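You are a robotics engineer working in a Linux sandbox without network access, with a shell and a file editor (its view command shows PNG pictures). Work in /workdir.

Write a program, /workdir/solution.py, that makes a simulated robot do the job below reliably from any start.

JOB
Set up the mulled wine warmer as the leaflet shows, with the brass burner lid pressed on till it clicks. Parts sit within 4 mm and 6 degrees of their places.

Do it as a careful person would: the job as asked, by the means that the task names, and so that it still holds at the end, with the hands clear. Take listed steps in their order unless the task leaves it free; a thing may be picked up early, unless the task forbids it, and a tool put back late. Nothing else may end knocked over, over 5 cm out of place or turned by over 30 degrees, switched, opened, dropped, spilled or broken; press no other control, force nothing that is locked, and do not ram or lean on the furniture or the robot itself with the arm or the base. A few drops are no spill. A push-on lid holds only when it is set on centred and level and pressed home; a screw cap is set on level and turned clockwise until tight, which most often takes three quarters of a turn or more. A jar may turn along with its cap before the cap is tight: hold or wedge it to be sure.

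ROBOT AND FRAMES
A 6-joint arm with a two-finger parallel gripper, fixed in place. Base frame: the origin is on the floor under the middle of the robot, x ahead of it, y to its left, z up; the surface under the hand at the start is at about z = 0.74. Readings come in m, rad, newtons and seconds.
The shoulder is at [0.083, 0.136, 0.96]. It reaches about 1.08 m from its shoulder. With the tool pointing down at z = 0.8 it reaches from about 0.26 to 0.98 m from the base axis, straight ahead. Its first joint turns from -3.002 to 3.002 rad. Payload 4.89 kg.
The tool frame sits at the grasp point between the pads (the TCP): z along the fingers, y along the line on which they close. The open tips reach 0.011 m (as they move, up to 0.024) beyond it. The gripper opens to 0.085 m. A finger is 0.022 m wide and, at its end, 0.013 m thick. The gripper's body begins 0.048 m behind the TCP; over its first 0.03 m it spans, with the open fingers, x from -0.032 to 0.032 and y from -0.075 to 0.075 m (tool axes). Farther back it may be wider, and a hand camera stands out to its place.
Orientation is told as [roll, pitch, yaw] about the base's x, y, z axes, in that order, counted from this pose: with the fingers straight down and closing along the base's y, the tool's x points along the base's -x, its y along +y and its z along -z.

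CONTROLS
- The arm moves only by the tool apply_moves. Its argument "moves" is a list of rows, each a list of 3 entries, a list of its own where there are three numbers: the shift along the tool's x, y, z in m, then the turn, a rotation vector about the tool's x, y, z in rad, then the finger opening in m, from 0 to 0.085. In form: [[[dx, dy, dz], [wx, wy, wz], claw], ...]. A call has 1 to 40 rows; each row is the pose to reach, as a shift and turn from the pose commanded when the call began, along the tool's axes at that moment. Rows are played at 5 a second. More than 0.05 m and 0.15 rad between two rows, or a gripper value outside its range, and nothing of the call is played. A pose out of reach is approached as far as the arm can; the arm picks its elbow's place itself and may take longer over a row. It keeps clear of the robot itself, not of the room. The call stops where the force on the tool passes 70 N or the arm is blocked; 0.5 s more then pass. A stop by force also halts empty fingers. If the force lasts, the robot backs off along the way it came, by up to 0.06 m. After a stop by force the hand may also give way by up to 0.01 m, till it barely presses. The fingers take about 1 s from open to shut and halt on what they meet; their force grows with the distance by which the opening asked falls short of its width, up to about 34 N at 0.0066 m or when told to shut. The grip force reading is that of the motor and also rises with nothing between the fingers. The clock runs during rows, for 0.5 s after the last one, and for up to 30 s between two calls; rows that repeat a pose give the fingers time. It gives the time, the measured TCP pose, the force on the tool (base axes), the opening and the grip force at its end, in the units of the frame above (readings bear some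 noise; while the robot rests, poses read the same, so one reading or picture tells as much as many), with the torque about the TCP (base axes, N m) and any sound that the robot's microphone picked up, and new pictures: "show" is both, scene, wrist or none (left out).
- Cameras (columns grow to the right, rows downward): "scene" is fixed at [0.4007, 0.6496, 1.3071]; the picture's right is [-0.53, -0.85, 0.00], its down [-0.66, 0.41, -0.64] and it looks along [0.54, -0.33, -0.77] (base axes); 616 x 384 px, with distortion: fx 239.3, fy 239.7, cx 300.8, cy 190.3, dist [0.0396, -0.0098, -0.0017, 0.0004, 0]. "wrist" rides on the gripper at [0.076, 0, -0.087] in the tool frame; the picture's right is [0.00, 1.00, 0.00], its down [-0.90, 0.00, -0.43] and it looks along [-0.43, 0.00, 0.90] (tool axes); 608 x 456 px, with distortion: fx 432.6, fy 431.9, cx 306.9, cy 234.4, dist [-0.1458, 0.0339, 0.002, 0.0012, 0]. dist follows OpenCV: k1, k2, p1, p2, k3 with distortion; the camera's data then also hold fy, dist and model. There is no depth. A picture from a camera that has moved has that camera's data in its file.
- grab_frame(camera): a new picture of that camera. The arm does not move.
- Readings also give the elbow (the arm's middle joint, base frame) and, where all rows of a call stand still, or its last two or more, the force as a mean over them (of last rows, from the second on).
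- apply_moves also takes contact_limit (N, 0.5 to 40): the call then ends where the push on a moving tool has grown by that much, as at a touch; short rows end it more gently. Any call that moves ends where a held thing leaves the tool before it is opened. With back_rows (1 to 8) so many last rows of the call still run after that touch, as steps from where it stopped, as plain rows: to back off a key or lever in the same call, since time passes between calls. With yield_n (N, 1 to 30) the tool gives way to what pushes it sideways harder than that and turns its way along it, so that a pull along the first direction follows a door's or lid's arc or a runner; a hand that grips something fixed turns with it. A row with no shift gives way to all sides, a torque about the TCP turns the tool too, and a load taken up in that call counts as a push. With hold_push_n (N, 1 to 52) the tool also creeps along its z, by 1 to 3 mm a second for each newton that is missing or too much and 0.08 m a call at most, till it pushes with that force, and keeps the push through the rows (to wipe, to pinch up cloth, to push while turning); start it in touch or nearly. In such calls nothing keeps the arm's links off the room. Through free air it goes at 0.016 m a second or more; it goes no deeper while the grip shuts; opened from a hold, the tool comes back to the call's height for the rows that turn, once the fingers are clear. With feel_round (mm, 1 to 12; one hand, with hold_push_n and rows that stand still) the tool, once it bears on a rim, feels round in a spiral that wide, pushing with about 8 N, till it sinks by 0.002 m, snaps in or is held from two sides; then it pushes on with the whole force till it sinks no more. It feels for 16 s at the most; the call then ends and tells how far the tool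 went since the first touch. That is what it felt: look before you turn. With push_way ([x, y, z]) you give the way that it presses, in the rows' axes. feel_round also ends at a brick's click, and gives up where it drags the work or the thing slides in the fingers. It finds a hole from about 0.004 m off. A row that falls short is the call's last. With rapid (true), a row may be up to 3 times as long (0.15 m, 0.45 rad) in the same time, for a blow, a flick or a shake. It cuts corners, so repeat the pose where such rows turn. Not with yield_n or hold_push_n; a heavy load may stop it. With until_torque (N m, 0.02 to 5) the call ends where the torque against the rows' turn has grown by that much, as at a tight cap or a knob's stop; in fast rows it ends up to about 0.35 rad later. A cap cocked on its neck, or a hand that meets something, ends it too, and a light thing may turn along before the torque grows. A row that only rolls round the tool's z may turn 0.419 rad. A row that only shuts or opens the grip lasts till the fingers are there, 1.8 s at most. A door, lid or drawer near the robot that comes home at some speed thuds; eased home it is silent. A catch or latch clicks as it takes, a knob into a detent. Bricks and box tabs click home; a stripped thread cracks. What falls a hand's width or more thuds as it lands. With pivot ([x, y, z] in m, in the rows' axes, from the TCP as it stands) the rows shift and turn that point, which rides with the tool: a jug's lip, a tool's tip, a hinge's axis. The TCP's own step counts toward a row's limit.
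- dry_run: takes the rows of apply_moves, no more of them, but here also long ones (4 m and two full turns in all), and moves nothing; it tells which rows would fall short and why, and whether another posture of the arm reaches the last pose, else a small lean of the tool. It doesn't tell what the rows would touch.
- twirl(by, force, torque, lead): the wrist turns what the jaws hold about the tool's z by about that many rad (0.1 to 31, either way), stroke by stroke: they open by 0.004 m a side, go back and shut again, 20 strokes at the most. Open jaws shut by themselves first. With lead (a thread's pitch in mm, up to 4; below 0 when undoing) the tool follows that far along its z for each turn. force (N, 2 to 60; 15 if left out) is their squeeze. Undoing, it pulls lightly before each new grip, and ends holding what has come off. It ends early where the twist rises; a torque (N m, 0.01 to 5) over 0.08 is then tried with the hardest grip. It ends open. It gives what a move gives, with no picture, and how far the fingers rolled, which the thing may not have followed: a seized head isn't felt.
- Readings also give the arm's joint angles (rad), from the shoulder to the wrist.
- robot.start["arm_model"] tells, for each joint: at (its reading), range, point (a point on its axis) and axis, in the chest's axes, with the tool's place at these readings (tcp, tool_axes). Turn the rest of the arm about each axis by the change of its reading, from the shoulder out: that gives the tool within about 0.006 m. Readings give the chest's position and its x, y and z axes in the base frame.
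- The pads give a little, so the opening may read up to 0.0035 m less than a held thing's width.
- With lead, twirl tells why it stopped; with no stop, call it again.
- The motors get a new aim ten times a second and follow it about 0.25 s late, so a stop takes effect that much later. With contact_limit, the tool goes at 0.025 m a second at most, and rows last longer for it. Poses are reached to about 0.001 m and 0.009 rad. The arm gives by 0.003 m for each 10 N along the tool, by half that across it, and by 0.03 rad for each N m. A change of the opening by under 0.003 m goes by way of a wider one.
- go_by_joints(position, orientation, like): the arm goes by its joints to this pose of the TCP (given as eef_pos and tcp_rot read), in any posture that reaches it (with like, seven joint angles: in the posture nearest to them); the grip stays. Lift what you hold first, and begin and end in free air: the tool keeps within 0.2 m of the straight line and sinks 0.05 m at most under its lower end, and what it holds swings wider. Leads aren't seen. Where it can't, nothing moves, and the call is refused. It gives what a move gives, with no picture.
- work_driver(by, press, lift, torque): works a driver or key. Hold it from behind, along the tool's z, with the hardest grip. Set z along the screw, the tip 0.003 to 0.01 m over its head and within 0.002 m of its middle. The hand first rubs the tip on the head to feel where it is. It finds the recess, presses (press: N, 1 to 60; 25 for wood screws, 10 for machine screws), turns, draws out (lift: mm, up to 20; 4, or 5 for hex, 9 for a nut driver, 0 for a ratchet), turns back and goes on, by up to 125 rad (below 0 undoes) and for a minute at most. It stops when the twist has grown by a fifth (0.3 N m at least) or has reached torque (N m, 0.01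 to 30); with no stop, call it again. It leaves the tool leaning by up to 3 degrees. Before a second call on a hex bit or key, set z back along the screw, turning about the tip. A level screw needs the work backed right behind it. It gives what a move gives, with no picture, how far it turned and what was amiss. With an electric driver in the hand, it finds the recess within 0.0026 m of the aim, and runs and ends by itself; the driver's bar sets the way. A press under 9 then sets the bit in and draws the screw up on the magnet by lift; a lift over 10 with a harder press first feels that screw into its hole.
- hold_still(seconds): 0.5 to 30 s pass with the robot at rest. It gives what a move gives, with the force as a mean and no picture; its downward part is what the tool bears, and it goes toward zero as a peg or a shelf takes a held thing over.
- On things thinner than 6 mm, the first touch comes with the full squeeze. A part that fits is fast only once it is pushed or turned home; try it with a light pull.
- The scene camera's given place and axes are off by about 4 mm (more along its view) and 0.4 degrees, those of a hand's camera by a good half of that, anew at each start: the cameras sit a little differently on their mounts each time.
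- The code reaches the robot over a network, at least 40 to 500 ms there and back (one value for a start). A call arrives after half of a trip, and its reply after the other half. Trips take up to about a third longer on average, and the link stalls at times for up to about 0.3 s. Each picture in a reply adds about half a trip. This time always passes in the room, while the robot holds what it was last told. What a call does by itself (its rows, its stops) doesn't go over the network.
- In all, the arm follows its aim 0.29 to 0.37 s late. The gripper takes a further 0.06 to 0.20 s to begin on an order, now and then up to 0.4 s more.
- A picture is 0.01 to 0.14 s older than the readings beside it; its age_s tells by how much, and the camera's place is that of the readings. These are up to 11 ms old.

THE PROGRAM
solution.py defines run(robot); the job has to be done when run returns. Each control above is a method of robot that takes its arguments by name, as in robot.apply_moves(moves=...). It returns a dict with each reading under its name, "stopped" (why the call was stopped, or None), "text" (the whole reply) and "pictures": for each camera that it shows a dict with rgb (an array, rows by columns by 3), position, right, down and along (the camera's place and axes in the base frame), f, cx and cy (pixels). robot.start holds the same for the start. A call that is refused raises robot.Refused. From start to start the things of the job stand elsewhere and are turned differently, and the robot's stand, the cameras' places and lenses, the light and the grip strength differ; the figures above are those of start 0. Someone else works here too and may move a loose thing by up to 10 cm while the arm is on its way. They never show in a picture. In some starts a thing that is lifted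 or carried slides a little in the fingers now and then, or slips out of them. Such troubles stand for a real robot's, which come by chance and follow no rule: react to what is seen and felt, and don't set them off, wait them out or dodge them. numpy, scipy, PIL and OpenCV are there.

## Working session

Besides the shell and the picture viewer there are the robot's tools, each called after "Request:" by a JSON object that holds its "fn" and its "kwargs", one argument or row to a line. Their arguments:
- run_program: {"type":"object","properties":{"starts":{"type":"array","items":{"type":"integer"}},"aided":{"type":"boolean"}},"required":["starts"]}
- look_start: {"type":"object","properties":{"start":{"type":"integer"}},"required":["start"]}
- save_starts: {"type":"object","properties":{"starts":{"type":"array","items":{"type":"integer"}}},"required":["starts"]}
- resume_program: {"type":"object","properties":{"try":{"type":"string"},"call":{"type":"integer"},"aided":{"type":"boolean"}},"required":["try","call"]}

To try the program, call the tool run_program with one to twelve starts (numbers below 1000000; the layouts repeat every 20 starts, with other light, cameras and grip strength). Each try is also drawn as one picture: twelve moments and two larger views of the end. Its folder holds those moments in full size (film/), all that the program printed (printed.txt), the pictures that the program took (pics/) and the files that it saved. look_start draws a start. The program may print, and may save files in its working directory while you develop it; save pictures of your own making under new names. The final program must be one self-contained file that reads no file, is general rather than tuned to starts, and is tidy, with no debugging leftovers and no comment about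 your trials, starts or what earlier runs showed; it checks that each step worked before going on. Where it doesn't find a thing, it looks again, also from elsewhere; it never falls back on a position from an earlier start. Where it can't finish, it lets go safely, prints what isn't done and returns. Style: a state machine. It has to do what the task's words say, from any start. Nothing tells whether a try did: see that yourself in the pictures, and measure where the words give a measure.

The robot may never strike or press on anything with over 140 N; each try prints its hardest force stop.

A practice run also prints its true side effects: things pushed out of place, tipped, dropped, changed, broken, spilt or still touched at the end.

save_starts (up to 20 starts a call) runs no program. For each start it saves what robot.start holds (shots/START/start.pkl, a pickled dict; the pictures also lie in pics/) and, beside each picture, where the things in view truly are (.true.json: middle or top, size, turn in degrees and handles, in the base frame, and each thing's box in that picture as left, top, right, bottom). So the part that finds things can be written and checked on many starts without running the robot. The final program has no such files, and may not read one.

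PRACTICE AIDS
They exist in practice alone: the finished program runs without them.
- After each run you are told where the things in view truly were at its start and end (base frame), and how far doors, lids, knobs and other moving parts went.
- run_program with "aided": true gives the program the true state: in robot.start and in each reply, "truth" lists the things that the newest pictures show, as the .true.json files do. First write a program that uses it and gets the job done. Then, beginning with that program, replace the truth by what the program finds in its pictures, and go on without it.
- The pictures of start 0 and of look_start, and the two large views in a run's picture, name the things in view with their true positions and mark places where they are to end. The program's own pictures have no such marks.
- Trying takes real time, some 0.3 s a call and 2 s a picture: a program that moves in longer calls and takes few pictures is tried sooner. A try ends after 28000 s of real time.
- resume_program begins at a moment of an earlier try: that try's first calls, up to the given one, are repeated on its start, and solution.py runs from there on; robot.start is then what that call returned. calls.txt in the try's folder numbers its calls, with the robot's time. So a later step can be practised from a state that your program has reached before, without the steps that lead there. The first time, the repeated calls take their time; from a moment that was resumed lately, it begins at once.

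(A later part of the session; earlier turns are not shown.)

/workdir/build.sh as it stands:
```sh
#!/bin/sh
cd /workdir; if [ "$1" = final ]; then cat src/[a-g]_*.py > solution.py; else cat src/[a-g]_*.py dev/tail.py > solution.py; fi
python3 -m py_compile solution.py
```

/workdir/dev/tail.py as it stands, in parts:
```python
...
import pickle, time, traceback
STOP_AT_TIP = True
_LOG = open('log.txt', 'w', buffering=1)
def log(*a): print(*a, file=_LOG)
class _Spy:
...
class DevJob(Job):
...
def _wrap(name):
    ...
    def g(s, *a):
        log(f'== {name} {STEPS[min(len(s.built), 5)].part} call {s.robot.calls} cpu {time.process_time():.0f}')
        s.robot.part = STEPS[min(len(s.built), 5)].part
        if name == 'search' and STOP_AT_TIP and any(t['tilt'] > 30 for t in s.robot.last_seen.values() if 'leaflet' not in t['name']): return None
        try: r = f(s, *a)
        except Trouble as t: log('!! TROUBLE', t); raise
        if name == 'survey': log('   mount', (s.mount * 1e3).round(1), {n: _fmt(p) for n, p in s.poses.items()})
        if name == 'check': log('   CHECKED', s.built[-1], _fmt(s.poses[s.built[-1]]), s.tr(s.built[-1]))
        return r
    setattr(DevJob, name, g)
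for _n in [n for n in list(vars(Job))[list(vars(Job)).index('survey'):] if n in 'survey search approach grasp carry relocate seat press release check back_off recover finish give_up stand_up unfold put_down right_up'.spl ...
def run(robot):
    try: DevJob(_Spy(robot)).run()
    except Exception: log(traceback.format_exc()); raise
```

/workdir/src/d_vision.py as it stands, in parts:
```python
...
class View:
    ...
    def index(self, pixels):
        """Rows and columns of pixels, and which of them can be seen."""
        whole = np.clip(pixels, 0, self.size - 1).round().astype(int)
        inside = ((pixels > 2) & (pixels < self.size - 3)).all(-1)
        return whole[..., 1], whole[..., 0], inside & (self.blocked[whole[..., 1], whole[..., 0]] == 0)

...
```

```bash
cd /workdir && cat src/g_*.py
```

```text
# ---------------------------------------------------------------- the job

SURE = 0.7              # a score that tells a thing from others at a distance
SEEN = 0.55             # one that confirms it where it is expected
HINT = 0.4              # one that is worth a closer look
HIGH = 1.16             # from here the hand surveys the table
FAR, NEAR = 0.19, 0.065  # from this far back the hand looks at a part before it grasps it
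WIDE, LOOSE = 0.024, 0.014  # how much wider than a part the fingers open to take it, and to leave it
PINCHED = (0.0003, 0.0002, 0.001, 0.003, 0.005, 0.005)
HANGING = (0.003, 0.003, 0.003, 0.04, 0.04, 0.04)
IN_PLACE = (0.005, 0.005, 1e-5, 1e-5, 1e-5, 0.003)


class Trouble(Exception):
    """A step went wrong; the machine goes on in the given state."""

    def __init__(self, what, state):
        super().__init__(what)
        self.state = state


class Job:
    """The state machine. Each state is a method that returns the next state."""

    TROUBLES = 12       # for each step

    def __init__(self, robot):
        self.robot = robot
        self.arm = Arm(robot)
        self.mount = np.zeros(6)
        self.poses = {}         # where things were seen last
        self.built = []         # the parts that are in their places
        self.held = None        # the held part's pose in the tool's frame
        self.past_load = None   # a view in that frame, less what the part hides
        self.hand = None        # the pose that the hand is making for
        self.target = None      # and that for the held part
        self.area = None        # the outline of what is known to be table
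        self.failed = []        # poses of the hand that were tried for this part in vain
        self.troubles = 0

    @property
    def step(self):
        return STEPS[len(self.built)]

    def run(self, state):
        while state:
            try:
                state = state()
            except (Trouble, self.robot.Refused) as trouble:
                print(f"{trouble}.")
                self.troubles += 1
                state = getattr(trouble, "state", self.back_off) if self.troubles <= self.TROUBLES else self.give_up

    # ------------------------------------------------------------ moving

    def room(self, *left_out):
        return Room({name: pose for name, pose in self.poses.items() if name not in left_out})

    def load(self):
        return [] if self.held is None else bodies(self.step.part, self.held)

    def outside(self, point):
        """How far a point lies beyond what is known to be table."""
        return 0.0 if self.area is None else max(0.0, -cv2.pointPolygonTest(self.area, tuple(point[:2]), True))

    def exposure(self, hand):
        """How far the hand or the wrist is out where there may be a wall."""
        return max(max(0.0, self.outside(point) - 0.08) * (apart(point, ARM_AXIS) > 0.45)
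                   for point in (place(hand), wrist_joints(hand)[0]))

    def moved_freely(self, done):
        """Checks a move through free air."""
        if self.held is not None and not self.arm.holds:
            self.held = None
            raise Trouble(f"The {self.step.part} slipped out of the fingers", self.recover)
        if not done:
            raise Trouble("The arm didn't get where it was sent", self.back_off)

    def route(self, start, goal):
        room = self.room() if self.held is None else self.room(self.step.part)
        lowest = TABLE if "leaflet" in self.poses else 1.12
        return room.route(start, within_reach(goal), max(self.arm.claw, self.arm.opening), self.load(), lowest)

    def travel(self, goal):
        poses = self.route(self.arm.aim, goal)
        guard = dict(contact_limit=15) if self.exposure(goal) > 0.02 else {}
        self.moved_freely(self.arm.play(poses + poses[-1:], **guard))

    def placing_hand(self, rise=0.0):
        return shifted(self.target @ inverse(self.held), rise * UP)

    def lower(self, entry):
        """Lines the part up over its target and lowers it till it bears; gives how high it stayed."""
        self.moved_freely(self.arm.land(self.placing_hand(entry)))
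        self.arm.lift(-entry - 0.006, 0.0012, contact_limit=self.step.touch)
        self.moved_freely(True)
        return self.arm.pose[2, 3] - self.placing_hand()[2, 3]

    def let_go(self):
        self.poses[self.step.part] = self.target
        self.held = None
        self.arm.grip(self.arm.opening + LOOSE)

    def set_aside(self):
        """Leaves the part on the table, as nearly upright as the hold allows."""
        self.target = self.choose_spot()
        self.gauge_hold(self.look_from(self.placing_hand(0.04)))
        self.moved_freely(self.arm.move(self.placing_hand(0.014), 0.013))
        if not on_table(self.step.shape, self.target):
            self.moved_freely(self.arm.move(self.placing_hand(), 0.003))
        elif self.lower(0.01) > 0.008:
            self.arm.lift(0.03)
            raise Trouble(f"The {self.step.part} met something on the table", self.put_down)
        self.let_go()
        self.moved_freely(self.arm.move(within_reach(backed(self.arm.aim, 0.1)), 0.015))

    # ------------------------------------------------------------ seeing

    def look(self):
        picture = self.robot.grab_frame(camera="wrist")["pictures"]["wrist"]
        return View(picture, self.mount, self.arm.pose, self.arm.opening)

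    def look_from(self, goal):
        self.travel(goal)
        return self.look()

    @staticmethod
    def lookouts(middle, turns, lean=0.22):
        """Poses from which the camera looks all round a point."""
        point = middle * min(1.0, 0.6 / apart(middle, 0 * UP))
        return [hand_at([*point[:2], HIGH], bearing(point) + np.radians(by), lean) for by in turns]

    def lookout_toward(self, spot):
        """A pose for a better look at a doubtful spot, which stays near the stand."""
        middle = place(self.poses["stand"])
        way = bearing(spot - middle)
        point = middle + heading(way) * np.clip(apart(spot, middle) - 0.12, 0.0, 0.32)
        return hand_at([*point[:2], 1.08], way)

    def over_stand(self, z):
        """Two poses of the hand over the stand, its camera clear of the forks."""
        middle = place(self.poses["stand"])
        yaw = arm_bearing(middle)
        yaw += wrap(yaw_of(self.poses["stand"]) + np.pi / 2 - yaw, np.pi)
        return [hand_at([*middle[:2], z], yaw + by) for by in (0.0, -np.sign(yaw - arm_bearing(middle)) * 2.0)]

    def free_for(self, name):
        """Tells of places on the table whether a thing could stand there."""
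        def allowed(spots):
            free = apart(spots, ARM_AXIS) < 1.15
            if "stand" in self.poses:
                free &= apart(spots, place(self.poses["stand"])) < 0.75
            for other, pose in self.poses.items():
                x, y, _ = np.moveaxis(apply(inverse(pose), spots), -1, 0)
                if other == "leaflet":
                    free &= (other == name) | (y < 0) | (abs(x + 0.134) > 0.22)
                elif other != name and name != "stand":
                    free &= np.hypot(x, y) > 0.035
            return free
        return allowed

    def find(self, name, views):
        toward = place(self.poses["stand"]) if name == "leaflet" else None
        return best_of(sightings_in(views, SHAPES[name], self.free_for(name), toward=toward), SURE + 0.05)

    def seek(self, name, views, lookouts):
        """Finds a standing thing in the views, or else from one lookout after another."""
        lookouts, doubted = list(lookouts), []
        while True:
            found = self.find(name, views)
            if found and found.score >= SURE:
                self.poses[name] = found.pose
                return True
            if found and found.score > HINT and len(doubted) < 4 and "stand" in self.poses \
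                    and all(apart(place(found.pose), spot) > 0.02 for spot in doubted):
                doubted.append(place(found.pose))
                views = [self.look_from(self.lookout_toward(doubted[-1]))]
            elif lookouts:
                views = [self.look_from(lookouts.pop(0))]
            else:
                return False

    def fallen(self, views, spot, reach):
        """Sightings of the part near a spot, any way up, on the table or on the warmer; the best first."""
        step, middle, free = self.step, place(self.poses["stand"]), self.free_for(self.step.part)
        known = [body for name, pose in self.poses.items() for body in bodies(name, pose)]
        bare = [view.past(known) for view in views]
        found = [found for tilt in (0.0, *step.shape.tipped) for found in sightings_in(
            bare, step.shape, lambda spots: free(spots) & (apart(spots, spot) < reach), tilt)]
        if reach < 0.2 and apart(spot, middle) < reach + 0.11:
            heights = {0.01, round(step.level, 2), *(0.08, 0.15) * ("kettle" in self.built)}
            found += [found for height in heights for tilt in (0.0, *step.shape.tipped) for found in sightings_in(
                views, step.shape, lambda spots: apart(spots, middle) < 0.11, tilt, TABLE + height)]
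        return sorted(found, key=lambda found: -found.score)

    def examine(self, spot, reach):
        """Looks closely at a spot from two sides; tells whether the part was found there."""
        middle, room = place(self.poses["stand"]), self.room()
        if apart(spot, middle) < 0.14:
            hands = self.over_stand(1.06)
        else:
            hands = []
            for yaw in bearing(spot - [*self.area.mean((0, 1)), 0.0]) + np.array([-0.7, 0.7]):
                point = spot - heading(yaw) * max(0.03, self.outside(spot))
                hands.append(max((within_reach(hand_at([*point[:2], z], yaw)) for z in (0.96, 1.01, 1.06, 1.11)),
                                 key=lambda hand: min(room.gap(hand, OPEN), 0.05)))
        for found in self.fallen([self.look_from(hand) for hand in hands], spot, reach)[:1]:
            if found.score >= SEEN + 0.05:
                self.poses[self.step.part] = found.pose
        return self.step.part in self.poses

    def follow(self, view, earlier=()):
        """Finds the part afresh in a near view; tells whether it is still where it was."""
        name, shape = self.step.part, self.step.shape
        found = best_of(sightings_near(view, shape, self.poses[name]), SURE)
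        if found.score < SEEN:
            self.failed.append(self.hand)
            raise Trouble(f"The {name} isn't where it was", self.search)
        stayed = travelled(name, self.poses[name], found.pose) < (0.003 if earlier else 0.012)
        if stayed:
            found = settle(shape, found.pose, [view, *earlier], freedom(shape, found.pose))
        self.poses[name] = found.pose
        return stayed

    def gauge_hold(self, view):
        """Looks whether the part has slid down between the fingers, or the kettle has swung."""
        name, shape, near, down = self.step.part, self.step.shape, view.from_hand(), -view.hand[2, :3]
        if name == "kettle":
            found = settle(shape, self.held, [near], HANGING, (4, 3, 2, 2))
            if found.score < SURE:
                guesses = [nudge([0, 0, by, 0, swing, 0]) @ self.held for swing in (0, 0.2, -0.2) for by in (0, 0.008)]
                other = best_of((settle(shape, guess, [near], HANGING, (20, 13, 8, 5, 3, 2, 2)) for guess in guesses),
                                SURE + 0.05)
                found = other if other.score > found.score + 0.1 else found
            if found.score > HINT:
                self.held = found.pose
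        else:
            guesses = [shifted(self.held, by * down) for by in np.arange(-0.006, 0.0121, 0.0015)]
            found = best_of((settle(shape, guess, [near], PINCHED, (3, 2, 2)) for guess in guesses), 1.0)
            slid = (place(found.pose) - place(self.held)) @ down
            if found.score > SEEN and abs(slid) > 0.0015:
                self.held = shifted(self.held, slid * down)
        self.poses[name] = view.hand @ self.held
        self.past_load = near.past(self.load())

    def look_past_load(self, name):
        """A view of a thing from a point that is low and on the way to the seat."""
        view, points = self.past_load, apply(self.poses[name], SHAPES[name].corners)
        here, over, room = self.arm.aim, self.placing_hand(self.step.entry + 0.02), self.room(self.step.part)
        rated = []
        for shift in box(*[np.arange(-5, 6) * 0.04] * 2, (0.0, 0.04, 0.09, 0.15)):
            hand = shifted(over, shift)
            if reachable(hand) and self.outside(place(hand @ self.held)) < 0.03:
                seen = view.index(view.project(points, hand @ view.pose))[2].mean()
                way = apart(place(here), place(hand)) + np.linalg.norm(shift)
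                rated.append((2 * max(0.0, 0.5 - seen) + 0.5 * way + shift[2], hand))
        roomy = (pair for pair in sorted(rated, key=lambda pair: pair[0])
                 if room.gap(pair[1], self.arm.opening, self.load()) > 0.018)

        def cost(pair):
            return pair[0] + 2 * max(pose[2, 3] for pose in self.route(here, pair[1]) + self.route(pair[1], over))
        view = self.look_from(min(islice(roomy, 12), key=cost, default=(0.0, shifted(over, 0.15 * UP)))[1])
        self.gauge_hold(view)
        return view.past(bodies(self.step.part, self.poses[self.step.part]))

    # ------------------------------------------------------------ choosing

    def choose_grasp(self):
        step, pose, room = self.step, self.poses[self.step.part], self.room(self.step.part)
        wide, best = step.width(pose) + WIDE, (np.inf, None)
        for hand, cost in step.grasps(pose):
            above = backed(hand, NEAR)
            cost += sum(np.abs(hand - other).max() < 0.2 for other in self.failed) + 20 * self.exposure(above)
            if reachable(hand) and reachable(above) and cost + awkwardness(above, 1.0) < best[0]:
                load = bodies(step.part, inverse(hand) @ pose)
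                coming = [backed(hand, by) for by in (0.0, 0.03, 0.11, 0.15, FAR)]
                leaving = [shifted(above, z * UP) for z in (0.0, 0.04, 0.08, 0.12)]
                gap = min([room.gap(within_reach(pose), wide) for pose in coming]
                          + [room.gap(within_reach(pose), wide, load) for pose in leaving])
                if gap > 0.002 and cost + awkwardness(above, gap) < best[0]:
                    best = (cost + awkwardness(above, gap), hand)
        if best[1] is None:
            raise Trouble(f"There is no room to grasp the {step.part}", self.search)
        return best[1]

    def seat_pose(self):
        """Where the part belongs: on the middle of its base, turned like the stand."""
        stand = self.poses["stand"]
        x, y, _ = apply(inverse(stand), place(self.poses[self.step.base]))
        return stand @ rigid([x, 0.0 if self.step.part == "cradle" else y, self.step.level])

    def choose_turn(self):
        """The part on its seat, turned so as to leave the hand most room."""
        step, loose = self.step, self.arm.opening + LOOSE
        around, under = self.room(step.part, *self.built), self.room(step.part)
        best = (np.inf, None)
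        for yaw in step.turns:
            target = self.seat_pose() @ level(0 * UP, yaw)
            hand = target @ inverse(self.held)
            gap = min(under.gap(hand, None), *(around.gap(shifted(hand, z * UP), loose) for z in (0, 0.04, 0.08)))
            upright = step.part != "lid" or lean_of(hand) < 0.1
            if gap > 0.006 and upright and reachable(hand) and awkwardness(hand, gap) < best[0]:
                best = (awkwardness(hand, gap), target)
        if best[1] is None:
            raise Trouble(f"The {step.part} needs another hold", self.put_down)
        return best[1]

    def choose_spot(self):
        """The part on a free spot of the table, near by, where it is easy to grasp anew."""
        step, room, here = self.step, self.room(self.step.part), self.arm.aim
        spots = [spot for spot in grid(0.5, 0.05) + place(self.poses["stand"]) * [1, 1, 0] if not self.outside(spot)]
        best = (np.inf, None)
        for rank, rest in enumerate(step.rests(self.held)):
            for spot, yaw in product(spots, np.arange(12) * np.pi / 6):
                target = level(spot, yaw) @ rest
                hand = target @ inverse(self.held)
                above = backed(hand, 0.1)
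                cost = (3 * rank + apart(spot, place(here)) + 0.1 * abs(wrist_roll(hand) - wrist_roll(here))
                        + 20 * self.exposure(above) + 10 * max(0.0, stretch(hand) - 0.85))
                if cost < best[0] and reachable(hand) and reachable(above):
                    gap = min(room.gap(hand, OPEN, self.load()), room.gap(above, OPEN))
                    cost += awkwardness(hand, gap - 0.025)
                    if gap > 0.005 and cost < best[0]:
                        best = (cost, target)
        if best[1] is None:
            raise Trouble(f"There is no room to put the {step.part} down", self.back_off)
        return best[1]

    # ------------------------------------------------------------ states

    def get_ready(self):
        self.arm.unfold()
        return self.survey

    def survey(self):
        """Finds the stand, gauges the hand's camera on it, and finds all the rest."""
        self.poses.clear()
        scene = View(self.robot.grab_frame(camera="scene")["pictures"]["scene"])
        if not self.seek("stand", [scene], self.lookouts(place(self.arm.pose), (0, 60, 120, -60, -120))):
            raise Trouble("The stand wasn't found", self.survey)
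        middle = place(self.poses["stand"])
        views = [self.look_from(pose) for pose in self.lookouts(middle, (70, 20, -30, -80, -130))]
        found = best_of((found for view in views[1:] if (found := self.find("stand", [view]))), 0.85)
        if not found or found.score < SEEN:
            raise Trouble("The stand isn't where it seemed to be", self.survey)
        self.poses["stand"], = fit([(SHAPES["stand"], found.pose, views)], ON_TABLE, (9, 6, 4, 3, 2), self.mount)
        middle = place(self.poses["stand"])
        more = self.lookouts(middle, (-100, -50, 0, 50, 100, 150), 0.4) + self.lookouts(middle, (150, 50, -50, -150), 0)
        for name in ("leaflet", "kettle", "cup", "lid", "basket", "loaf", "cradle"):
            self.seek(name, views, more)
        near = [self.look_from(hand_at([*middle[:2], 1.0], bearing(middle) + by)) for by in (-1.6, 1.4)]
        stand, = fit([(SHAPES["stand"], self.poses["stand"], views + near)], ON_TABLE, (5, 4, 3, 2, 2), self.mount)
        if min(agreement(view, SHAPES["stand"], stand)[0] for view in near) < SURE:
            raise Trouble("The stand has moved", self.survey)
        self.poses["stand"] = stand
        self.area = cv2.convexHull(np.float32([place(pose)[:2] for pose in self.poses.values()]))
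        self.troubles = 0
        return self.approach

    def search(self):
        """Looks for the part where it was last, then all over the table."""
        name, middle = self.step.part, place(self.poses["stand"])
        last = self.poses.pop(name, None)
        self.arm.claw = OPEN
        if last is not None and self.examine(place(last), 0.16):
            return self.approach
        doubted = []
        for lookout in self.lookouts(middle, (-30, -80, 20, -130, 70, 120)) + self.lookouts(middle, (180, 60, -60), 0):
            for found in self.fallen([self.look_from(lookout)], middle, 0.75)[:2]:
                if found.score > HINT and all(apart(place(found.pose), spot) > 0.06 for spot in doubted):
                    doubted.append(place(found.pose))
                    if self.examine(doubted[-1], 0.08):
                        return self.approach
        if self.examine(middle, 0.16):
            return self.approach
        self.troubles += 3
        raise Trouble(f"The {name} wasn't found", self.search)

    def approach(self):
        """Brings the open hand just over the part, checking twice where the part is."""
        step = self.step
        if step.part not in self.poses:
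            return self.search
        self.arm.claw = OPEN
        self.hand = self.choose_grasp()
        view = self.look_from(backed(self.hand, FAR))
        if not self.realign(view):
            raise Trouble(f"The {step.part} has moved", self.approach)
        self.arm.claw = step.width(self.poses[step.part]) + WIDE
        self.moved_freely(self.arm.move(backed(self.hand, NEAR)))
        if not self.realign(self.look(), [view]):
            raise Trouble(f"The {step.part} has moved", self.approach)
        return self.grasp

    def realign(self, view, earlier=()):
        """Takes the grasp along with the part; a round part's spin tells nothing."""
        before = self.poses[self.step.part]
        stayed = self.follow(view, earlier)
        after = self.poses[self.step.part]
        if not self.step.shape.period:
            after = after @ level(0 * UP, yaw_of(inverse(after) @ before))
        self.hand = after @ inverse(before) @ self.hand
        return stayed

    def grasp(self):
        """Lowers the fingers round the part, shuts them gently and lifts it a little."""
        step, arm, pose = self.step, self.arm, self.poses[self.step.part]
        if not arm.land(self.hand, step=0.005, contact_limit=5):
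            self.failed.append(self.hand)
            raise Trouble(f"The fingers didn't get round the {step.part}", self.back_off)
        found = settle(step.shape, pose, [self.look()], freedom(step.shape, pose), (8, 5, 3, 2))
        if found.score < 0.35 or travelled(step.part, pose, found.pose) > 0.004:
            raise Trouble(f"The {step.part} isn't between the fingers", self.back_off)
        arm.grip(step.width(pose) - step.squeeze)
        if not arm.holds or arm.opening > step.width(pose) + 0.003:
            arm.grip(step.width(pose) + WIDE)
            self.failed.append(self.hand)
            raise Trouble(f"The fingers didn't shut on the {step.part} as they should", self.back_off)
        self.held = step.squared(inverse(arm.pose) @ pose)
        self.held[1, 3] -= place(inverse(arm.pose) @ self.hand)[1]
        self.moved_freely(arm.move(backed(arm.aim, 0.045), 0.012))
        self.gauge_hold(self.look())
        return self.carry if on_table(step.shape, pose) and not is_tipped(pose) else self.put_down

    def put_down(self):
        """Sets the part on the table, to take a better hold of it."""
        self.set_aside()
        raise Trouble(f"The {self.step.part} was set down for a new hold", self.search)

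    def carry(self):
        """Carries the part to a point near its seat, and looks at both."""
        base = self.step.base
        self.target = self.choose_turn()
        found = settle(SHAPES[base], self.poses[base], [self.look_past_load(base)], IN_PLACE)
        if found.score < SEEN or travelled(base, self.poses[base], found.pose) > 0.004:
            raise Trouble(f"The {base} isn't where it was", self.relocate)
        self.poses[base] = shifted(self.poses[base], 0.6 * (place(found.pose) - place(self.poses[base])))
        return self.seat

    def relocate(self):
        """Finds the stand again, or the kettle if that hides it, and with it all that is built."""
        name, base, seat, views = "kettle" if "kettle" in self.built else "stand", self.step.base, self.target, []
        for yaw in (-0.9, 0.0, 0.9):
            self.target = seat @ level(0.14 * UP, yaw)
            views.append(self.look_past_load(name))
        self.target = seat
        found = best_of((found for view in views for found in sightings_near(view, SHAPES[name], self.poses[name])), 0.85)
        found = settle(SHAPES[name], found.pose, views)
        if found.score < SEEN:
            raise Trouble(f"The {name} wasn't found", self.relocate)
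        if travelled(name, self.poses[name], found.pose) > 0.003:
            change = found.pose @ inverse(self.poses[name])
            for thing in ["stand", *self.built]:
                self.poses[thing] = change @ self.poses[thing]
            return self.carry
        found = settle(SHAPES[base], self.poses[base], views)
        if found.score > HINT and travelled(base, self.poses[base], found.pose) < 0.004:
            return self.seat
        self.set_aside()
        raise Trouble(f"The {self.built.pop()} is out of its place", self.search)

    def seat(self):
        """Lowers the part into its seat; where it stays on the rim, tries again a little to each side."""
        step = self.step
        self.target = middle = self.choose_turn()
        self.travel(self.placing_hand(step.entry + 0.02))
        self.moved_freely(self.arm.move(self.placing_hand(step.entry + 0.004), 0.008))
        self.arm.grip(0.0)
        for offset in step.probes:
            self.gauge_hold(self.look())
            self.target = middle @ offset
            short = self.lower(step.entry)
            if -0.0055 < short < (0.0048 if step.part == "lid" else 0.0035):
                return self.press if step.part == "lid" else self.check
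            self.moved_freely(self.arm.lift(max(0.004, step.entry - short), 0.005))
        self.moved_freely(self.arm.lift(0.02))
        raise Trouble(f"The {step.part} didn't go into its seat", self.put_down)

    def press(self):
        """Presses the lid home till it clicks."""
        arm = self.arm
        arm.heard = ""
        arm.play([arm.aim] * 15, hold_push_n=45)
        arm.unload()
        if not arm.heard:
            arm.lift(0.03, 0.005)
            raise Trouble("The lid didn't click", self.carry)
        return self.check

    def check(self):
        """Lets go and looks whether the part sits where it belongs."""
        step, seat = self.step, self.target
        self.let_go()
        self.moved_freely(self.arm.lift(0.07))
        self.arm.claw = OPEN
        found = best_of((settle(step.shape, seat, [self.look_from(hand)], ON_TABLE, (8, 5, 3, 2, 2))
                         for hand in self.over_stand(max(0.96, seat[2, 3] + step.pinch[0] + 0.15))), SEEN)
        if step.part != "lid":
            if found.score < HINT or travelled(step.part, self.seat_pose(), found.pose) > 0.004:
                raise Trouble(f"The {step.part} isn't seen in its place", self.search)
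            self.poses[step.part] = found.pose
        self.built.append(step.part)
        self.failed.clear()
        self.troubles = 0
        return self.approach if len(self.built) < len(STEPS) else self.finish

    def back_off(self):
        self.arm.move(within_reach(backed(self.arm.aim, NEAR)), 0.013, contact_limit=15)
        self.moved_freely(True)
        return self.survey if self.area is None else self.approach if self.held is None else self.carry

    def recover(self):
        """Takes the hand up and away from a part that has fallen."""
        self.poses[self.step.part] = level([*place(self.arm.pose)[:2], TABLE])
        self.arm.grip(self.arm.opening + LOOSE)
        self.arm.move(within_reach(shifted(backed(self.arm.aim, 0.08), 0.04 * UP)), 0.02)
        return self.search

    def finish(self):
        self.arm.lift(0.02)
        print("The mulled wine warmer is set up.")

    def give_up(self):
        """Puts down what the hand holds, clears the work and tells what is left to do."""
        try:
            if self.held is not None:
                self.set_aside()
            self.arm.lift(max(0.0, 1.05 - self.arm.aim[2, 3]), contact_limit=10)
        except (Trouble, self.robot.Refused) as trouble:
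            print(f"{trouble}.")
        print("Not done: " + "; ".join(step.task for step in STEPS[len(self.built):]) + ".")


def run(robot):
    job = Job(robot)
    job.run(job.get_ready)
```

```bash
cd /workdir && python3 - <<'E'
s=open('dev/tail.py').read()
s=s.replace("STOP_AT_TIP = True\n","INDUCE = {}\n")
s=s.replace("        if name == 'search' and STOP_AT_TIP and any(t['tilt'] > 30 for t in s.robot.last_seen.values() if 'leaflet' not in t['name']): return None\n","")
s=s.replace("for _n in [n for n in list(vars(Job))[list(vars(Job)).index('survey'):] if n in 'survey search approach grasp carry relocate seat press release check back_off recover finish give_up stand_up unfold put_down right_up'.split()]: _wrap(_n)",
"for _n in [n for n in vars(Job) if n in 'get_ready survey search approach grasp carry relocate seat press check back_off recover finish give_up put_down'.split()]: _wrap(_n)")
s=s.replace("    try: DevJob(_Spy(robot)).run()\n","    try: job = DevJob(_Spy(robot)); job.run(job.get_ready)\n")
open('dev/tail.py','w').write(s)
E
./build.sh; cat lg.sh dev/sm.py dev/ed.py dev/ds.py dev/t3.py dev/drops.py
```

```text
#!/bin/sh
# usage: lg.sh run from_pattern nlines
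sed -n "/$2/,\$p" /workdir/runs/$1/log.txt | grep -E "==|!!|HELD|FOLLOW|CHECKED|contact|hold_push|STOP|HEARD|SHORT|NOTE" | sed -E 's/the force on the tool changed.*//; s/apply_moves //; s/ cpu [0-9]+//; s/ r=\[[^]]*\]//; s/ +/ /g; s/\.0 / /g' | cut -c1-190 | head -${3:-40}
import sys,re,glob
for run in sorted(glob.glob('/workdir/runs/'+sys.argv[1]+'_*')):
    L=open(run+'/log.txt').read().split('\n');out=[];part=None;n=0;state=None;low=[]
    for i,l in enumerate(L):
        m=re.match(r'== (\w+) (\w+)',l)
        if m:
            if state=='seat' and n>1: out.append(f'{part}:{n}probes')
            state,part=m[1],m[2];n=0
        if state=='seat' and 'contact_limit' in l: n+=1
        if 'HELD' in l and 'NEW' in l and 'kettle' not in l: out.append(f'{part}:NEW')
        if l.startswith('!!'): out.append('['+l[11:45]+']')
        if 'NOTE' in l: out.append(l.strip()[11:])
        if 'SHORT' in l: out.append('short')
        if re.search('HELD|FOLLOW|CHECKED',l):
            for k in range(i-1,i-4,-1):
                m=re.match(r' +settle (\w+) \d ([\d.]+)',L[k])
                if m and k==i-1 and float(m[2])<.6: low.append(f'{l.split()[0][0]}{m[1][:3]}{m[2][1:]}')
    print(run.split('_')[-1],' '.join(out),'| low:',' '.join(low))
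def sub(f,a,b,cnt=1):
    f='/workdir/'+f;s=open(f).read(); assert a in s,(f,a); open(f,'w').write(s.replace(a,b,cnt))
def between(f,a,b,new):
    f='/workdir/'+f;s=open(f).read(); i=s.index(a); j=s.index(b,i) if b else len(s); open(f,'w').write(s[:i]+new+s[j:])
A,B,C,D,E_,F,G=['src/'+n+'.py' for n in 'a_base b_arm c_shapes d_vision e_finder f_plan g_job'.split()]
T='dev/tail.py'
import sys,pickle,glob,time; sys.path.insert(0,'/workdir')
from mont import mont
for f in ('a_base','b_arm','c_shapes','d_vision','e_finder','f_plan','g_job'): exec(compile(open(f'/workdir/src/{f}.py').read(),f,'exec'))
def snap(run,n,mount=None):
    d=pickle.load(open(f'{run}/snap_{n}.pkl','rb'));pic=d['pic']
    if pic['rgb'].ndim<3: pic['rgb']=cv2.imdecode(pic['rgb'],1)[:,:,::-1]
    hand=d['hand'] if 'hand' in d else rigid(d['p'],d['R'])
    v=View(pic,mount,hand,d['opening']) if pic['f']>400 else View(pic)
    v.truth={t['name'].split()[-1]:t for t in d['truth'] or []}
    return v
def tpose(n,t):
    p=level(np.array([*t['centre'][:2],t['foot_top_z'][0]]),np.radians(t['yaw']))
    if n=='leaflet': p=p@rigid([.134,-.0965,0])
    return p
def truth(run):
    T={}
    for f in glob.glob(run+'/snap_*.pkl'):
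        for t in pickle.load(open(f,'rb'))['truth']:
            if 'leaflet' in t['name'] and t['size'][0]!=.42: continue
            T[t['name'].split()[-1]]=t
    return {n:tpose(n,t) for n,t in T.items() if n in SHAPES}
def draw(v,items,S=2,crop=None):
    im=v.rgb[:,:,::-1].copy();e=cv2.morphologyEx(v.blocked,cv2.MORPH_GRADIENT,np.ones((2,2),np.uint8))>0;im[e]=(0,255,255)
    im=cv2.resize(im,None,fx=S,fy=S,interpolation=cv2.INTER_CUBIC);al=[]
    for sh,p in items:
        _,px,nm,c=trace(v,sh,p);s=v.index(px)[2]
        if not s.any(): continue
        px,nm,c=px[s],nm[s],c[s];o,f=v.nearest_edges(px,nm,2,c);al.append(px)
        for q,g in zip((px+.5)*S-.5,f&(abs(o)<1)): cv2.circle(im,(int(q[0]*16),int(q[1]*16)),int(9*S**.7),(0,200,0) if g else (255,0,255),-1,cv2.LINE_AA,4)
    if crop and al:
        u=np.vstack(al);lo=np.maximum((u.min(0)-crop)*S,0).astype(int);hi=((u.max(0)+crop)*S).astype(int);im=im[lo[1]:hi[1],lo[0]:hi[0]]
    return im
RUNS=[r for r in sorted(glob.glob('/workdir/runs/00[89]_*')) if not r.endswith('25')]
from ds import *
CAL=pickle.load(open('cal.pkl','rb'))
PAN=['pan%d'%k for k in range(5)]
for run in RUNS[int(sys.argv[1]):int(sys.argv[2])]:
    m,_,T=CAL[run];V=[snap(run,n,m) for n in PAN];S=place(T['stand']);line=run[-2:];t0=time.process_time()
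    def rep(n,s):
        global t0
        if s is None: return f' {n[:3]}:NONE'
        e=apart(place(s.pose),place(T[n]))*1e3;a=np.degrees(wrap(yaw_of(s.pose)-yaw_of(T[n]),SHAPES[n].period)) if SHAPES[n].period else 0
        t=time.process_time()-t0;t0+=t
        return f" {n[:3]}:{s.score:.2f},{e:.0f}{'!!' if e>12 or abs(a)>5 else ''},{t:.0f}s"
    sc=snap(run,'scene')
    line+=rep('stand',best_of(sightings_in([sc],SHAPES['stand'],lambda p:apart(p,[0,0,0])<1.1),.7))
    known=[]
    for n in ['stand','kettle','cup','lid','basket','loaf','cradle','leaflet']:
        def ok(p):
            r=apart(p,S)<.75
            for k in known: r&=apart(p,k)>.04
            return r
        s=best_of(sightings_in(V,SHAPES[n],ok,toward=S if n=='leaflet' else None),.75)
        line+=rep(n,s)
        if s: known.append(place(s.pose))
    print(line,flush=True)
import sys,re,glob,pickle,numpy as np
for run in sorted(glob.glob('/workdir/runs/'+sys.argv[1]+'_*')):
    try: L=open(run+'/log.txt').read().split('\n')
    except: continue
    snaps=sorted(glob.glob(run+'/snap_*.pkl'))
    for i,l in enumerate(L):
        m=re.match(r'!! TROUBLE The (\w+) slipped',l)
        if not m: continue
        c=[x for x in L[:i] if 'apply_moves' in x][-1]
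        n=int(re.search(r'#(\d+)',c)[1]);p=eval(re.search(r'p=(\[.*?\])',c)[1]);r=eval(re.search(r' r=(\[.*?\])',c)[1])
        t=None
        for f in snaps:
            if int(re.search(r'snap_(\d+)',f)[1])>n:
                t=[t for t in pickle.load(open(f,'rb'))['truth'] or [] if t['name'].endswith(m[1])]
                if t: t=t[0];break
        if t:
            d=np.array(t['centre'][:2])-p[:2];y=r[2];loc=[d[0]*np.cos(y)+d[1]*np.sin(y),-d[0]*np.sin(y)+d[1]*np.cos(y)]
            print(run.split('/')[-1],m[1],'call',n,'hand z',p[2],'landed at (hand axes, mm)',np.round(np.array(loc)*1e3),'tilt',t['tilt'],'foot',t['foot_top_z'],t['size'],t['yaw'])
        else: print(run,m[1],n,'not seen')
```

Request:
{"fn": "run_program", "kwargs": {
  "starts": [0,1,3,4],
  "aided": true
}}

```text
start 0: the program ran to its end; ended at 679 s after 214 calls; force stops 0; side effects: none; picture: runs/020_start0/film.png
truly, at the start (base frame, m): iron warmer stand middle [0.527, 0.148, 0.825], turned 91.0 degrees; fuel cup middle [0.633, -0.074, 0.757], turned 119.0 degrees; copper kettle middle [0.571, 0.544, 0.784], turned 140.0 degrees; spice basket middle [0.543, 0.0, 0.769], turned 68.0 degrees; sugar cradle middle [0.69, -0.226, 0.748], turned -43.0 degrees; sugar loaf middle [0.713, 0.119, 0.791], turned -86.0 degrees; brass burner lid middle [0.399, 0.03, 0.751], turned 148.0 degrees
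truly, at the end (base frame, m): iron warmer stand middle [0.456, 0.166, 0.825], turned 107.0 degrees; fuel cup middle [0.456, 0.167, 0.767], turned -155.0 degrees; copper kettle middle [0.455, 0.167, 0.857], turned 107.0 degrees; spice basket middle [0.581, 0.147, 0.76], turned 86.0 degrees; sugar cradle middle [0.69, -0.226, 0.748], turned -43.0 degrees; sugar loaf middle [0.713, 0.119, 0.791], turned -86.0 degrees
The cup has moved.
The cup has moved.
The basket isn't seen in its place.
There is no room to grasp the basket.
There is no room to grasp the basket.
The basket isn't where it was.
There is no room to grasp the basket.
The basket isn't where it was.
There is no room to grasp the basket.
The arm didn't get where it was sent.
The arm didn't get where it was sent.
The arm didn't get where it was sent.
The arm didn't get where it was sent.
The arm didn't get where it was sent.
The arm didn't get where it was sent.
Not done: the spice basket in the kettle's ring; the sugar cradle across the kettle; the sugar loaf in the cradle.

start 1: the program ran to its end; ended at 472 s after 246 calls; force stops 2, the hardest at 77 N; side effects: ww basket is still touched; picture: runs/020_start1/film.png
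truly, at the start (base frame, m): iron warmer stand middle [0.675, 0.204, 0.825], turned 5.0 degrees; fuel cup middle [0.5, -0.049, 0.757], turned -176.0 degrees; copper kettle middle [0.632, 0.425, 0.784], turned -146.0 degrees; spice basket middle [0.694, -0.223, 0.769], turned 88.0 degrees; sugar cradle middle [0.73, 0.01, 0.748], turned -73.0 degrees; sugar loaf middle [0.78, -0.228, 0.791], turned 175.0 degrees; brass burner lid middle [0.615, -0.189, 0.751], turned -120.0 degrees
truly, at the end (base frame, m): iron warmer stand middle [0.649, 0.038, 0.825], turned 4.0 degrees; fuel cup middle [0.649, 0.038, 0.767], turned -103.0 degrees; copper kettle middle [0.651, 0.039, 0.857], turned -176.0 degrees; spice basket middle [0.584, 0.039, 0.937], turned 139.0 degrees; sugar cradle middle [0.738, -0.108, 0.748], turned -52.0 degrees; sugar loaf middle [0.78, -0.228, 0.791], turned 175.0 degrees; leaflet middle [0.925, 0.092, 0.873], turned -87.0 degrees
The basket didn't go into its seat.
The arm didn't get where it was sent.
The kettle isn't where it was.
The kettle wasn't found.
The kettle wasn't found.
The kettle wasn't found.
The kettle wasn't found.
The kettle wasn't found.
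The kettle wasn't found.
The kettle wasn't found.
The kettle wasn't found.
The kettle wasn't found.
The kettle wasn't found.
The arm didn't get where it was sent.
Not done: the spice basket in the kettle's ring; the sugar cradle across the kettle; the sugar loaf in the cradle.

start 3: the program ran to its end; ended at 577 s after 241 calls; force stops 0; side effects: none; picture: runs/020_start3/film.png
truly, at the start (base frame, m): iron warmer stand middle [0.78, -0.106, 0.825], turned 23.0 degrees; fuel cup middle [0.608, -0.47, 0.757], turned -48.0 degrees; copper kettle middle [0.932, -0.203, 0.784], turned -137.0 degrees; spice basket middle [0.42, -0.52, 0.769], turned -175.0 degrees; sugar cradle middle [0.549, -0.268, 0.748], turned 54.0 degrees; sugar loaf middle [0.622, -0.58, 0.791], turned 50.0 degrees; brass burner lid middle [0.772, -0.337, 0.751], turned -82.0 degrees
truly, at the end (base frame, m): iron warmer stand middle [0.793, -0.077, 0.825], turned 21.0 degrees; fuel cup middle [0.792, -0.077, 0.767], turned -12.0 degrees; copper kettle middle [0.792, -0.077, 0.857], turned -159.0 degrees; spice basket middle [0.78, -0.305, 0.769], turned -126.0 degrees; sugar cradle middle [0.549, -0.268, 0.748], turned 54.0 degrees; sugar loaf middle [0.622, -0.58, 0.791], turned 50.0 degrees; leaflet middle [0.888, -0.584, 0.873], turned -131.0 degrees
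The cup has moved.
The kettle slipped out of the fingers.
The basket slipped out of the fingers.
The basket was set down for a new hold.
The kettle isn't where it was.
The kettle wasn't found.
The kettle wasn't found.
The kettle wasn't found.
The kettle wasn't found.
The kettle wasn't found.
The kettle wasn't found.
The kettle wasn't found.
The kettle wasn't found.
The kettle wasn't found.
The kettle wasn't found.
Not done: the spice basket in the kettle's ring; the sugar cradle across the kettle; the sugar loaf in the cradle.

start 4: the program ran to its end; ended at 2356 s after 390 calls; force stops 0; side effects: none; picture: runs/020_start4/film.png
truly, at the start (base frame, m): iron warmer stand middle [0.532, -0.439, 0.825], turned -149.0 degrees; fuel cup middle [0.356, -0.4, 0.757], turned -93.0 degrees; copper kettle middle [0.718, -0.223, 0.784], turned 87.0 degrees; spice basket middle [0.205, -0.44, 0.769], turned -16.0 degrees; sugar cradle middle [0.318, -0.592, 0.748], turned -146.0 degrees; sugar loaf middle [0.533, -0.816, 0.791], turned 83.0 degrees; brass burner lid middle [0.241, -0.761, 0.751], turned 84.0 degrees; leaflet middle [0.766, -0.647, 0.873], turned -146.0 degrees
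truly, at the end (base frame, m): iron warmer stand middle [0.532, -0.439, 0.825], turned -149.0 degrees; fuel cup middle [0.533, -0.439, 0.767], turned -43.0 degrees; copper kettle middle [0.534, -0.438, 0.857], turned 30.0 degrees; spice basket middle [0.548, -0.42, 0.845], turned -24.0 degrees; sugar cradle middle [0.318, -0.592, 0.748], turned -146.0 degrees; sugar loaf middle [0.533, -0.816, 0.791], turned 83.0 degrees
The basket slipped out of the fingers.
There is no room to grasp the basket.
There is no room to grasp the basket.
There is no room to grasp the basket.
The arm didn't get where it was sent.
The arm didn't get where it was sent.
The arm didn't get where it was sent.
The arm didn't get where it was sent.
The arm didn't get where it was sent.
The arm didn't get where it was sent.
The arm didn't get where it was sent.
The arm didn't get where it was sent.
The arm didn't get where it was sent.
Not done: the spice basket in the kettle's ring; the sugar cradle across the kettle; the sugar loaf in the cradle.
```

```bash
cd /workdir && ./lg.sh 020_start0 "== carry kettle" 70
```

```text
== carry kettle call 126
 HELD kettle NEW [ 1.5 -56. 75.7] world [404.9 27.4 860.8] yaw -89 tilt 0.1 TRUE [0.406, 0.026] foot 0.86 yaw 91 tilt 0
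== seat kettle call 128
 HELD kettle NEW [ 1.6 -56.1 75.9] world [526.3 147.8 844.7] yaw -89 tilt 0.2 TRUE [0.527, 0.147] foot 0.845 yaw 91 tilt 0
 #138 n=30 {'contact_limit': 6.0} t=296.3 p=[0.5662, 0.1902, 0.8876] F=[-0.8, -0.4, -2.9] op=0.0055 g=32.8 STOP stopped in row 28: 
== check kettle call 138
 CHECKED kettle [526.2 148.2 813. ] yaw -88.6 tilt 0 TRUE [0.527, 0.148] foot 0.813 yaw 91 tilt 0
== approach basket call 142
 FOLLOW basket True [5.423e+02 3.000e-01 7.400e+02] yaw 3.3 tilt 0 TRUE [0.543, 0.0] foot 0.74 yaw 68 tilt 0
 FOLLOW basket True [5.425e+02 3.000e-01 7.400e+02] yaw 5.1 tilt 0 TRUE [0.543, 0.0] foot 0.74 yaw 68 tilt 0
== grasp basket call 146
 #147 n=14 {'contact_limit': 5} t=314.3 p=[0.5458, -0.0007, 0.8085] F=[0.8, 0.1, -0.2] op=0.064 g=0 
 HELD basket same [-24.6 0. 62.1] world [561.7 -3.3 779.8] yaw -11.7 tilt 0.1 TRUE [0.562, -0.003] foot 0.78 yaw 67 tilt 0
== carry basket call 153
 HELD basket same [-24.6 0. 62.1] world [646.2 107.8 849.4] yaw 45.9 tilt 0.5 TRUE [0.646, 0.109] foot 0.849 yaw 125 tilt 0
== seat basket call 155
 NOTE moved iron warmer stand [0.527, 0.148, 0.825] [0.456, 0.166, 0.825] 0
 NOTE moved fuel cup [0.527, 0.15, 0.767] [0.456, 0.167, 0.767] 0
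 NOTE moved copper kettle [0.527, 0.148, 0.857] [0.441, 0.164, 0.865] 23
 NOTE moved brass burner lid [0.527, 0.15, 0.789] [0.456, 0.167, 0.789] 0
 HELD basket NEW [-25.4 0. 63.8] world [525.7 147.2 830.9] yaw 46 tilt 0.4 TRUE [0.533, 0.156] foot 0.826 yaw 122 tilt 27
 #164 n=16 {'contact_limit': 3.5} t=348.2 p=[0.5295, 0.151, 0.8805] F=[0.0, -0.2, 4.2] op=0.0397 g=32.2 
== check basket call 164
 NOTE moved copper kettle [0.441, 0.164, 0.865] [0.455, 0.167, 0.857] 0
!! TROUBLE The basket isn't seen in its place
== search basket call 170
== approach basket call 174
!! TROUBLE There is no room to grasp the basket
== search basket call 174
== approach basket call 178
!! TROUBLE There is no room to grasp the basket
== search basket call 178
== approach basket call 182
!! TROUBLE The basket isn't where it was
== search basket call 184
== approach basket call 188
!! TROUBLE There is no room to grasp the basket
== search basket call 188
== approach basket call 192
 #193 n=15 {'contact_limit': 15} t=575.8 p=[0.344, 0.2993, 0.8979] F=[-0.9, -0.7, -0.1] op=0.0855 g=0.1 
!! TROUBLE The basket isn't where it was
== search basket call 194
== approach basket call 198
!! TROUBLE There is no room to grasp the basket
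== search basket call 198
== approach basket call 202
 #203 n=16 t=657.7 p=[0.3615, 0.2066, 1.0585] F=[0.4, 0.9, -0.3] op=0.0855 g=0 SHORT arm can: row 8 (row 8: the arm would meet the robot's body; short by 0.019 m and 0.105 rad) joints allow 
!! TROUBLE The arm didn't get where it was sent
== back_off basket call 203
 #204 n=6 {'contact_limit': 15} t=658.6 p=[0.3614, 0.2065, 1.0588] F=[0.4, 1.4, 0.4] op=0.0855 g=0.1 SHORT arm can: row 1 (row 1: the arm would meet the robot's body; short by 0.012 m and 0 
== approach basket call 204
 #205 n=9 t=661.8 p=[0.3614, 0.2065, 1.0588] F=[-0.1, -0.8, 0.1] op=0.0855 g=0 SHORT arm can: row 1 (row 1: the arm would meet the robot's body; short by 0.022 m and 0.105 rad) joints allow 
!! TROUBLE The arm didn't get where it was sent
== back_off basket call 205
 #206 n=6 {'contact_limit': 15} t=662.8 p=[0.3614, 0.2065, 1.0588] F=[0.5, -0.5, -0.2] op=0.0855 g=0 SHORT arm can: row 1 (row 1: the arm would meet the robot's body; short by 0.013 m and 0 
== approach basket call 206
 #207 n=9 t=665.6 p=[0.3614, 0.2065, 1.0588] F=[-0.8, -1.6, 0.6] op=0.0855 g=0.1 SHORT arm can: row 1 (row 1: the arm would meet the robot's body; short by 0.022 m and 0.122 rad) joints allo
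!! TROUBLE The arm didn't get where it was sent
== back_off basket call 207
 #208 n=6 {'contact_limit': 15} t=666.6 p=[0.3614, 0.2065, 1.0588] F=[-0.6, 0.3, -0.1] op=0.0855 g=0.1 SHORT arm can: row 1 (row 1: the arm would meet the robot's body; short by 0.013 m and 
== approach basket call 208
 #209 n=9 t=669.7 p=[0.3614, 0.2065, 1.0588] F=[0.9, -0.6, -0.8] op=0.0855 g=0 SHORT arm can: row 1 (row 1: the arm would meet the robot's body; short by 0.021 m and 0.105 rad) joints allow 
!! TROUBLE The arm didn't get where it was sent
== back_off basket call 209
 #210 n=6 {'contact_limit': 15} t=670.6 p=[0.3614, 0.2065, 1.0588] F=[-0.1, -0.2, -0.4] op=0.0855 g=0.1 SHORT arm can: row 1 (row 1: the arm would meet the robot's body; short by 0.013 m and
== approach basket call 210
 #211 n=9 t=673.8 p=[0.3614, 0.2065, 1.0588] F=[-0.1, 0.8, -0.2] op=0.0855 g=0 SHORT arm can: row 1 (row 1: the arm would meet the robot's body; short by 0.022 m and 0.122 rad) joints allow 
!! TROUBLE The arm didn't get where it was sent
== back_off basket call 211
 #212 n=7 {'contact_limit': 15} t=674.7 p=[0.3614, 0.2065, 1.0588] F=[0.5, 0.1, -0.1] op=0.0855 g=0 SHORT arm can: row 1 (row 1: the arm would meet the robot's body; short by 0.011 m and 0 r
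```

View /workdir/runs/020_start0/film.png

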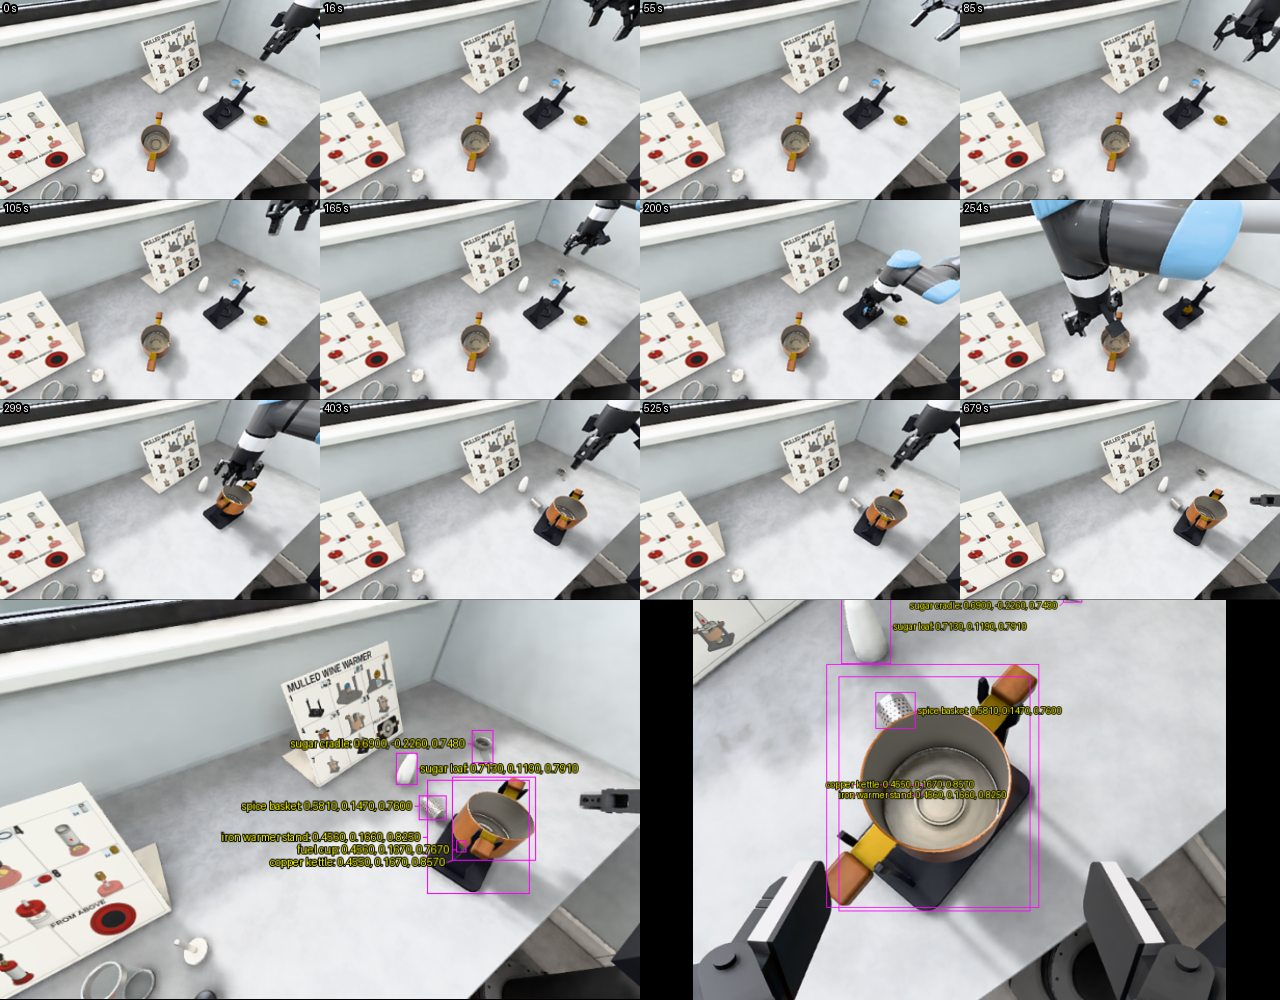

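```bash
cd /workdir && for s in 3 4; do echo ---- $s; grep -n -B9 -A2 "slipped" runs/020_start$s/log.txt | grep -v settle | cut -c1-220; done; cat src_v2/g_job.py | grep -n "entry" ; grep -n "Step(" src_v2/f_plan.py
```

```text
---- 3
257-   #78 apply_moves n=2  t=177.5 p=[0.8731, -0.2008, 0.8144] r=[-0.004, 0.005, 1.541] F=[0.04, 0.18, 0.05] op=0.0054 g=40.0   
258-   #79 apply_moves n=5  t=179.2 p=[0.8727, -0.2008, 0.8594] r=[0.003, 0.004, 1.541] F=[-1.2, 0.6, -3.2] op=0.0054 g=39.3   
259-   #80 look
262-   HELD kettle NEW [ -0.2 -57.1  75.2] world [ 929.6 -202.6  784. ] yaw 43.2 tilt 0.7  TRUE [0.93, -0.202] foot 0.781 yaw -137.0 tilt 1
263-== carry kettle call 80 cpu 60
264-   #81 apply_moves n=7  t=183.4 p=[0.8071, -0.2454, 0.936] r=[-0.005, -0.002, 1.197] F=[0.3, 0.2, 0.2] op=0.0 g=33.3 STOP stopped in row 7: the held thing left the tool; the commanded pose is now the measured one  
265:!! TROUBLE The kettle slipped out of the fingers
266-== recover kettle call 81 cpu 61
267-   #82 apply_moves n=2  t=184.9 p=[0.8072, -0.2453, 0.9361] r=[-0.005, -0.002, 1.197] F=[-0.01, -0.06, 0.21] op=0.0138 g=0.0   
--
380-   HELD basket same [-0.4 -0.1 64.3] world [ 701.2 -224.8  886.9] yaw -22.1 tilt 0.4  TRUE [0.701, -0.225] foot 0.887 yaw -136.0 tilt 0
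382-== seat basket call 127 cpu 75
383-   #128 apply_moves n=8  t=271.8 p=[0.7792, -0.1071, 0.9489] r=[-0.014, -0.005, -0.382] F=[-1.4, 0.6, 1.6] op=0.0372 g=0.1 STOP stopped in row 8: the held thing left the tool; the commanded pose is now the measured o
384:!! TROUBLE The basket slipped out of the fingers
385-== recover basket call 128 cpu 76
386-   #129 apply_moves n=2  t=273.2 p=[0.7795, -0.1082, 0.9483] r=[-0.016, -0.002, -0.382] F=[0.12, -0.23, -0.04] op=0.0512 g=0.1   
---- 4
348-   HELD basket same [-0.   0.2 64.4] world [ 452.  -559.7  885.8] yaw -22.1 tilt 0.0  TRUE [0.453, -0.56] foot 0.886 yaw 56.0 tilt 0
350-== seat basket call 126 cpu 61
351-   #127 apply_moves n=8  t=244.4 p=[0.518, -0.4573, 0.9544] r=[-0.014, 0.0, -0.384] F=[0.6, 2.5, 1.7] op=0.0368 g=0.1 STOP stopped in row 6: the held thing left the tool; the commanded pose is now the measured one  
352:!! TROUBLE The basket slipped out of the fingers
353-== recover basket call 127 cpu 61
354-   #128 apply_moves n=2  t=245.9 p=[0.5167, -0.4594, 0.9538] r=[-0.014, 0.0, -0.386] F=[0.25, 0.07, 0.57] op=0.0508 g=0.0   
342:    def lower(self, entry):
344:        self.moved_freely(self.arm.land(self.placing_hand(entry)))
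345:        self.arm.lift(-entry - 0.006, 0.0012, contact_limit=self.step.touch)
379:        self.travel(self.placing_hand(step.entry + 0.04))
380:        self.moved_freely(self.arm.move(self.placing_hand(step.entry + 0.004), 0.013))
384:            short = self.lower(step.entry)
387:            self.moved_freely(self.arm.lift(max(0.004, step.entry - short), 0.005))
120:    Step("cup", "the fuel cup in the stand's ring", "stand", 0.010, 0.011, 0.024, 0.0475, 0.15),
121:    Step("lid", "the burner lid pressed onto the cup", "cup", 0.028, 0.011, 0.025, 0.031, 0.1),
122:    Step("kettle", "the kettle in the forks", "stand", 0.073, 0.028, 0.063, 0.0048, 0.3, 6.0),
123:    Step("basket", "the spice basket in the kettle's ring", "kettle", 0.004, 0.011, 0.053, 0.040, 0.45),
124:    Step("cradle", "the sugar cradle across the kettle", "kettle", 0.080, 0.022, 0.014, 0.0547, 0.6),
125:    Step("loaf", "the sugar loaf in the cradle", "cradle", 0.003, 0.019, 0.061, 0.039, 0.6),
```

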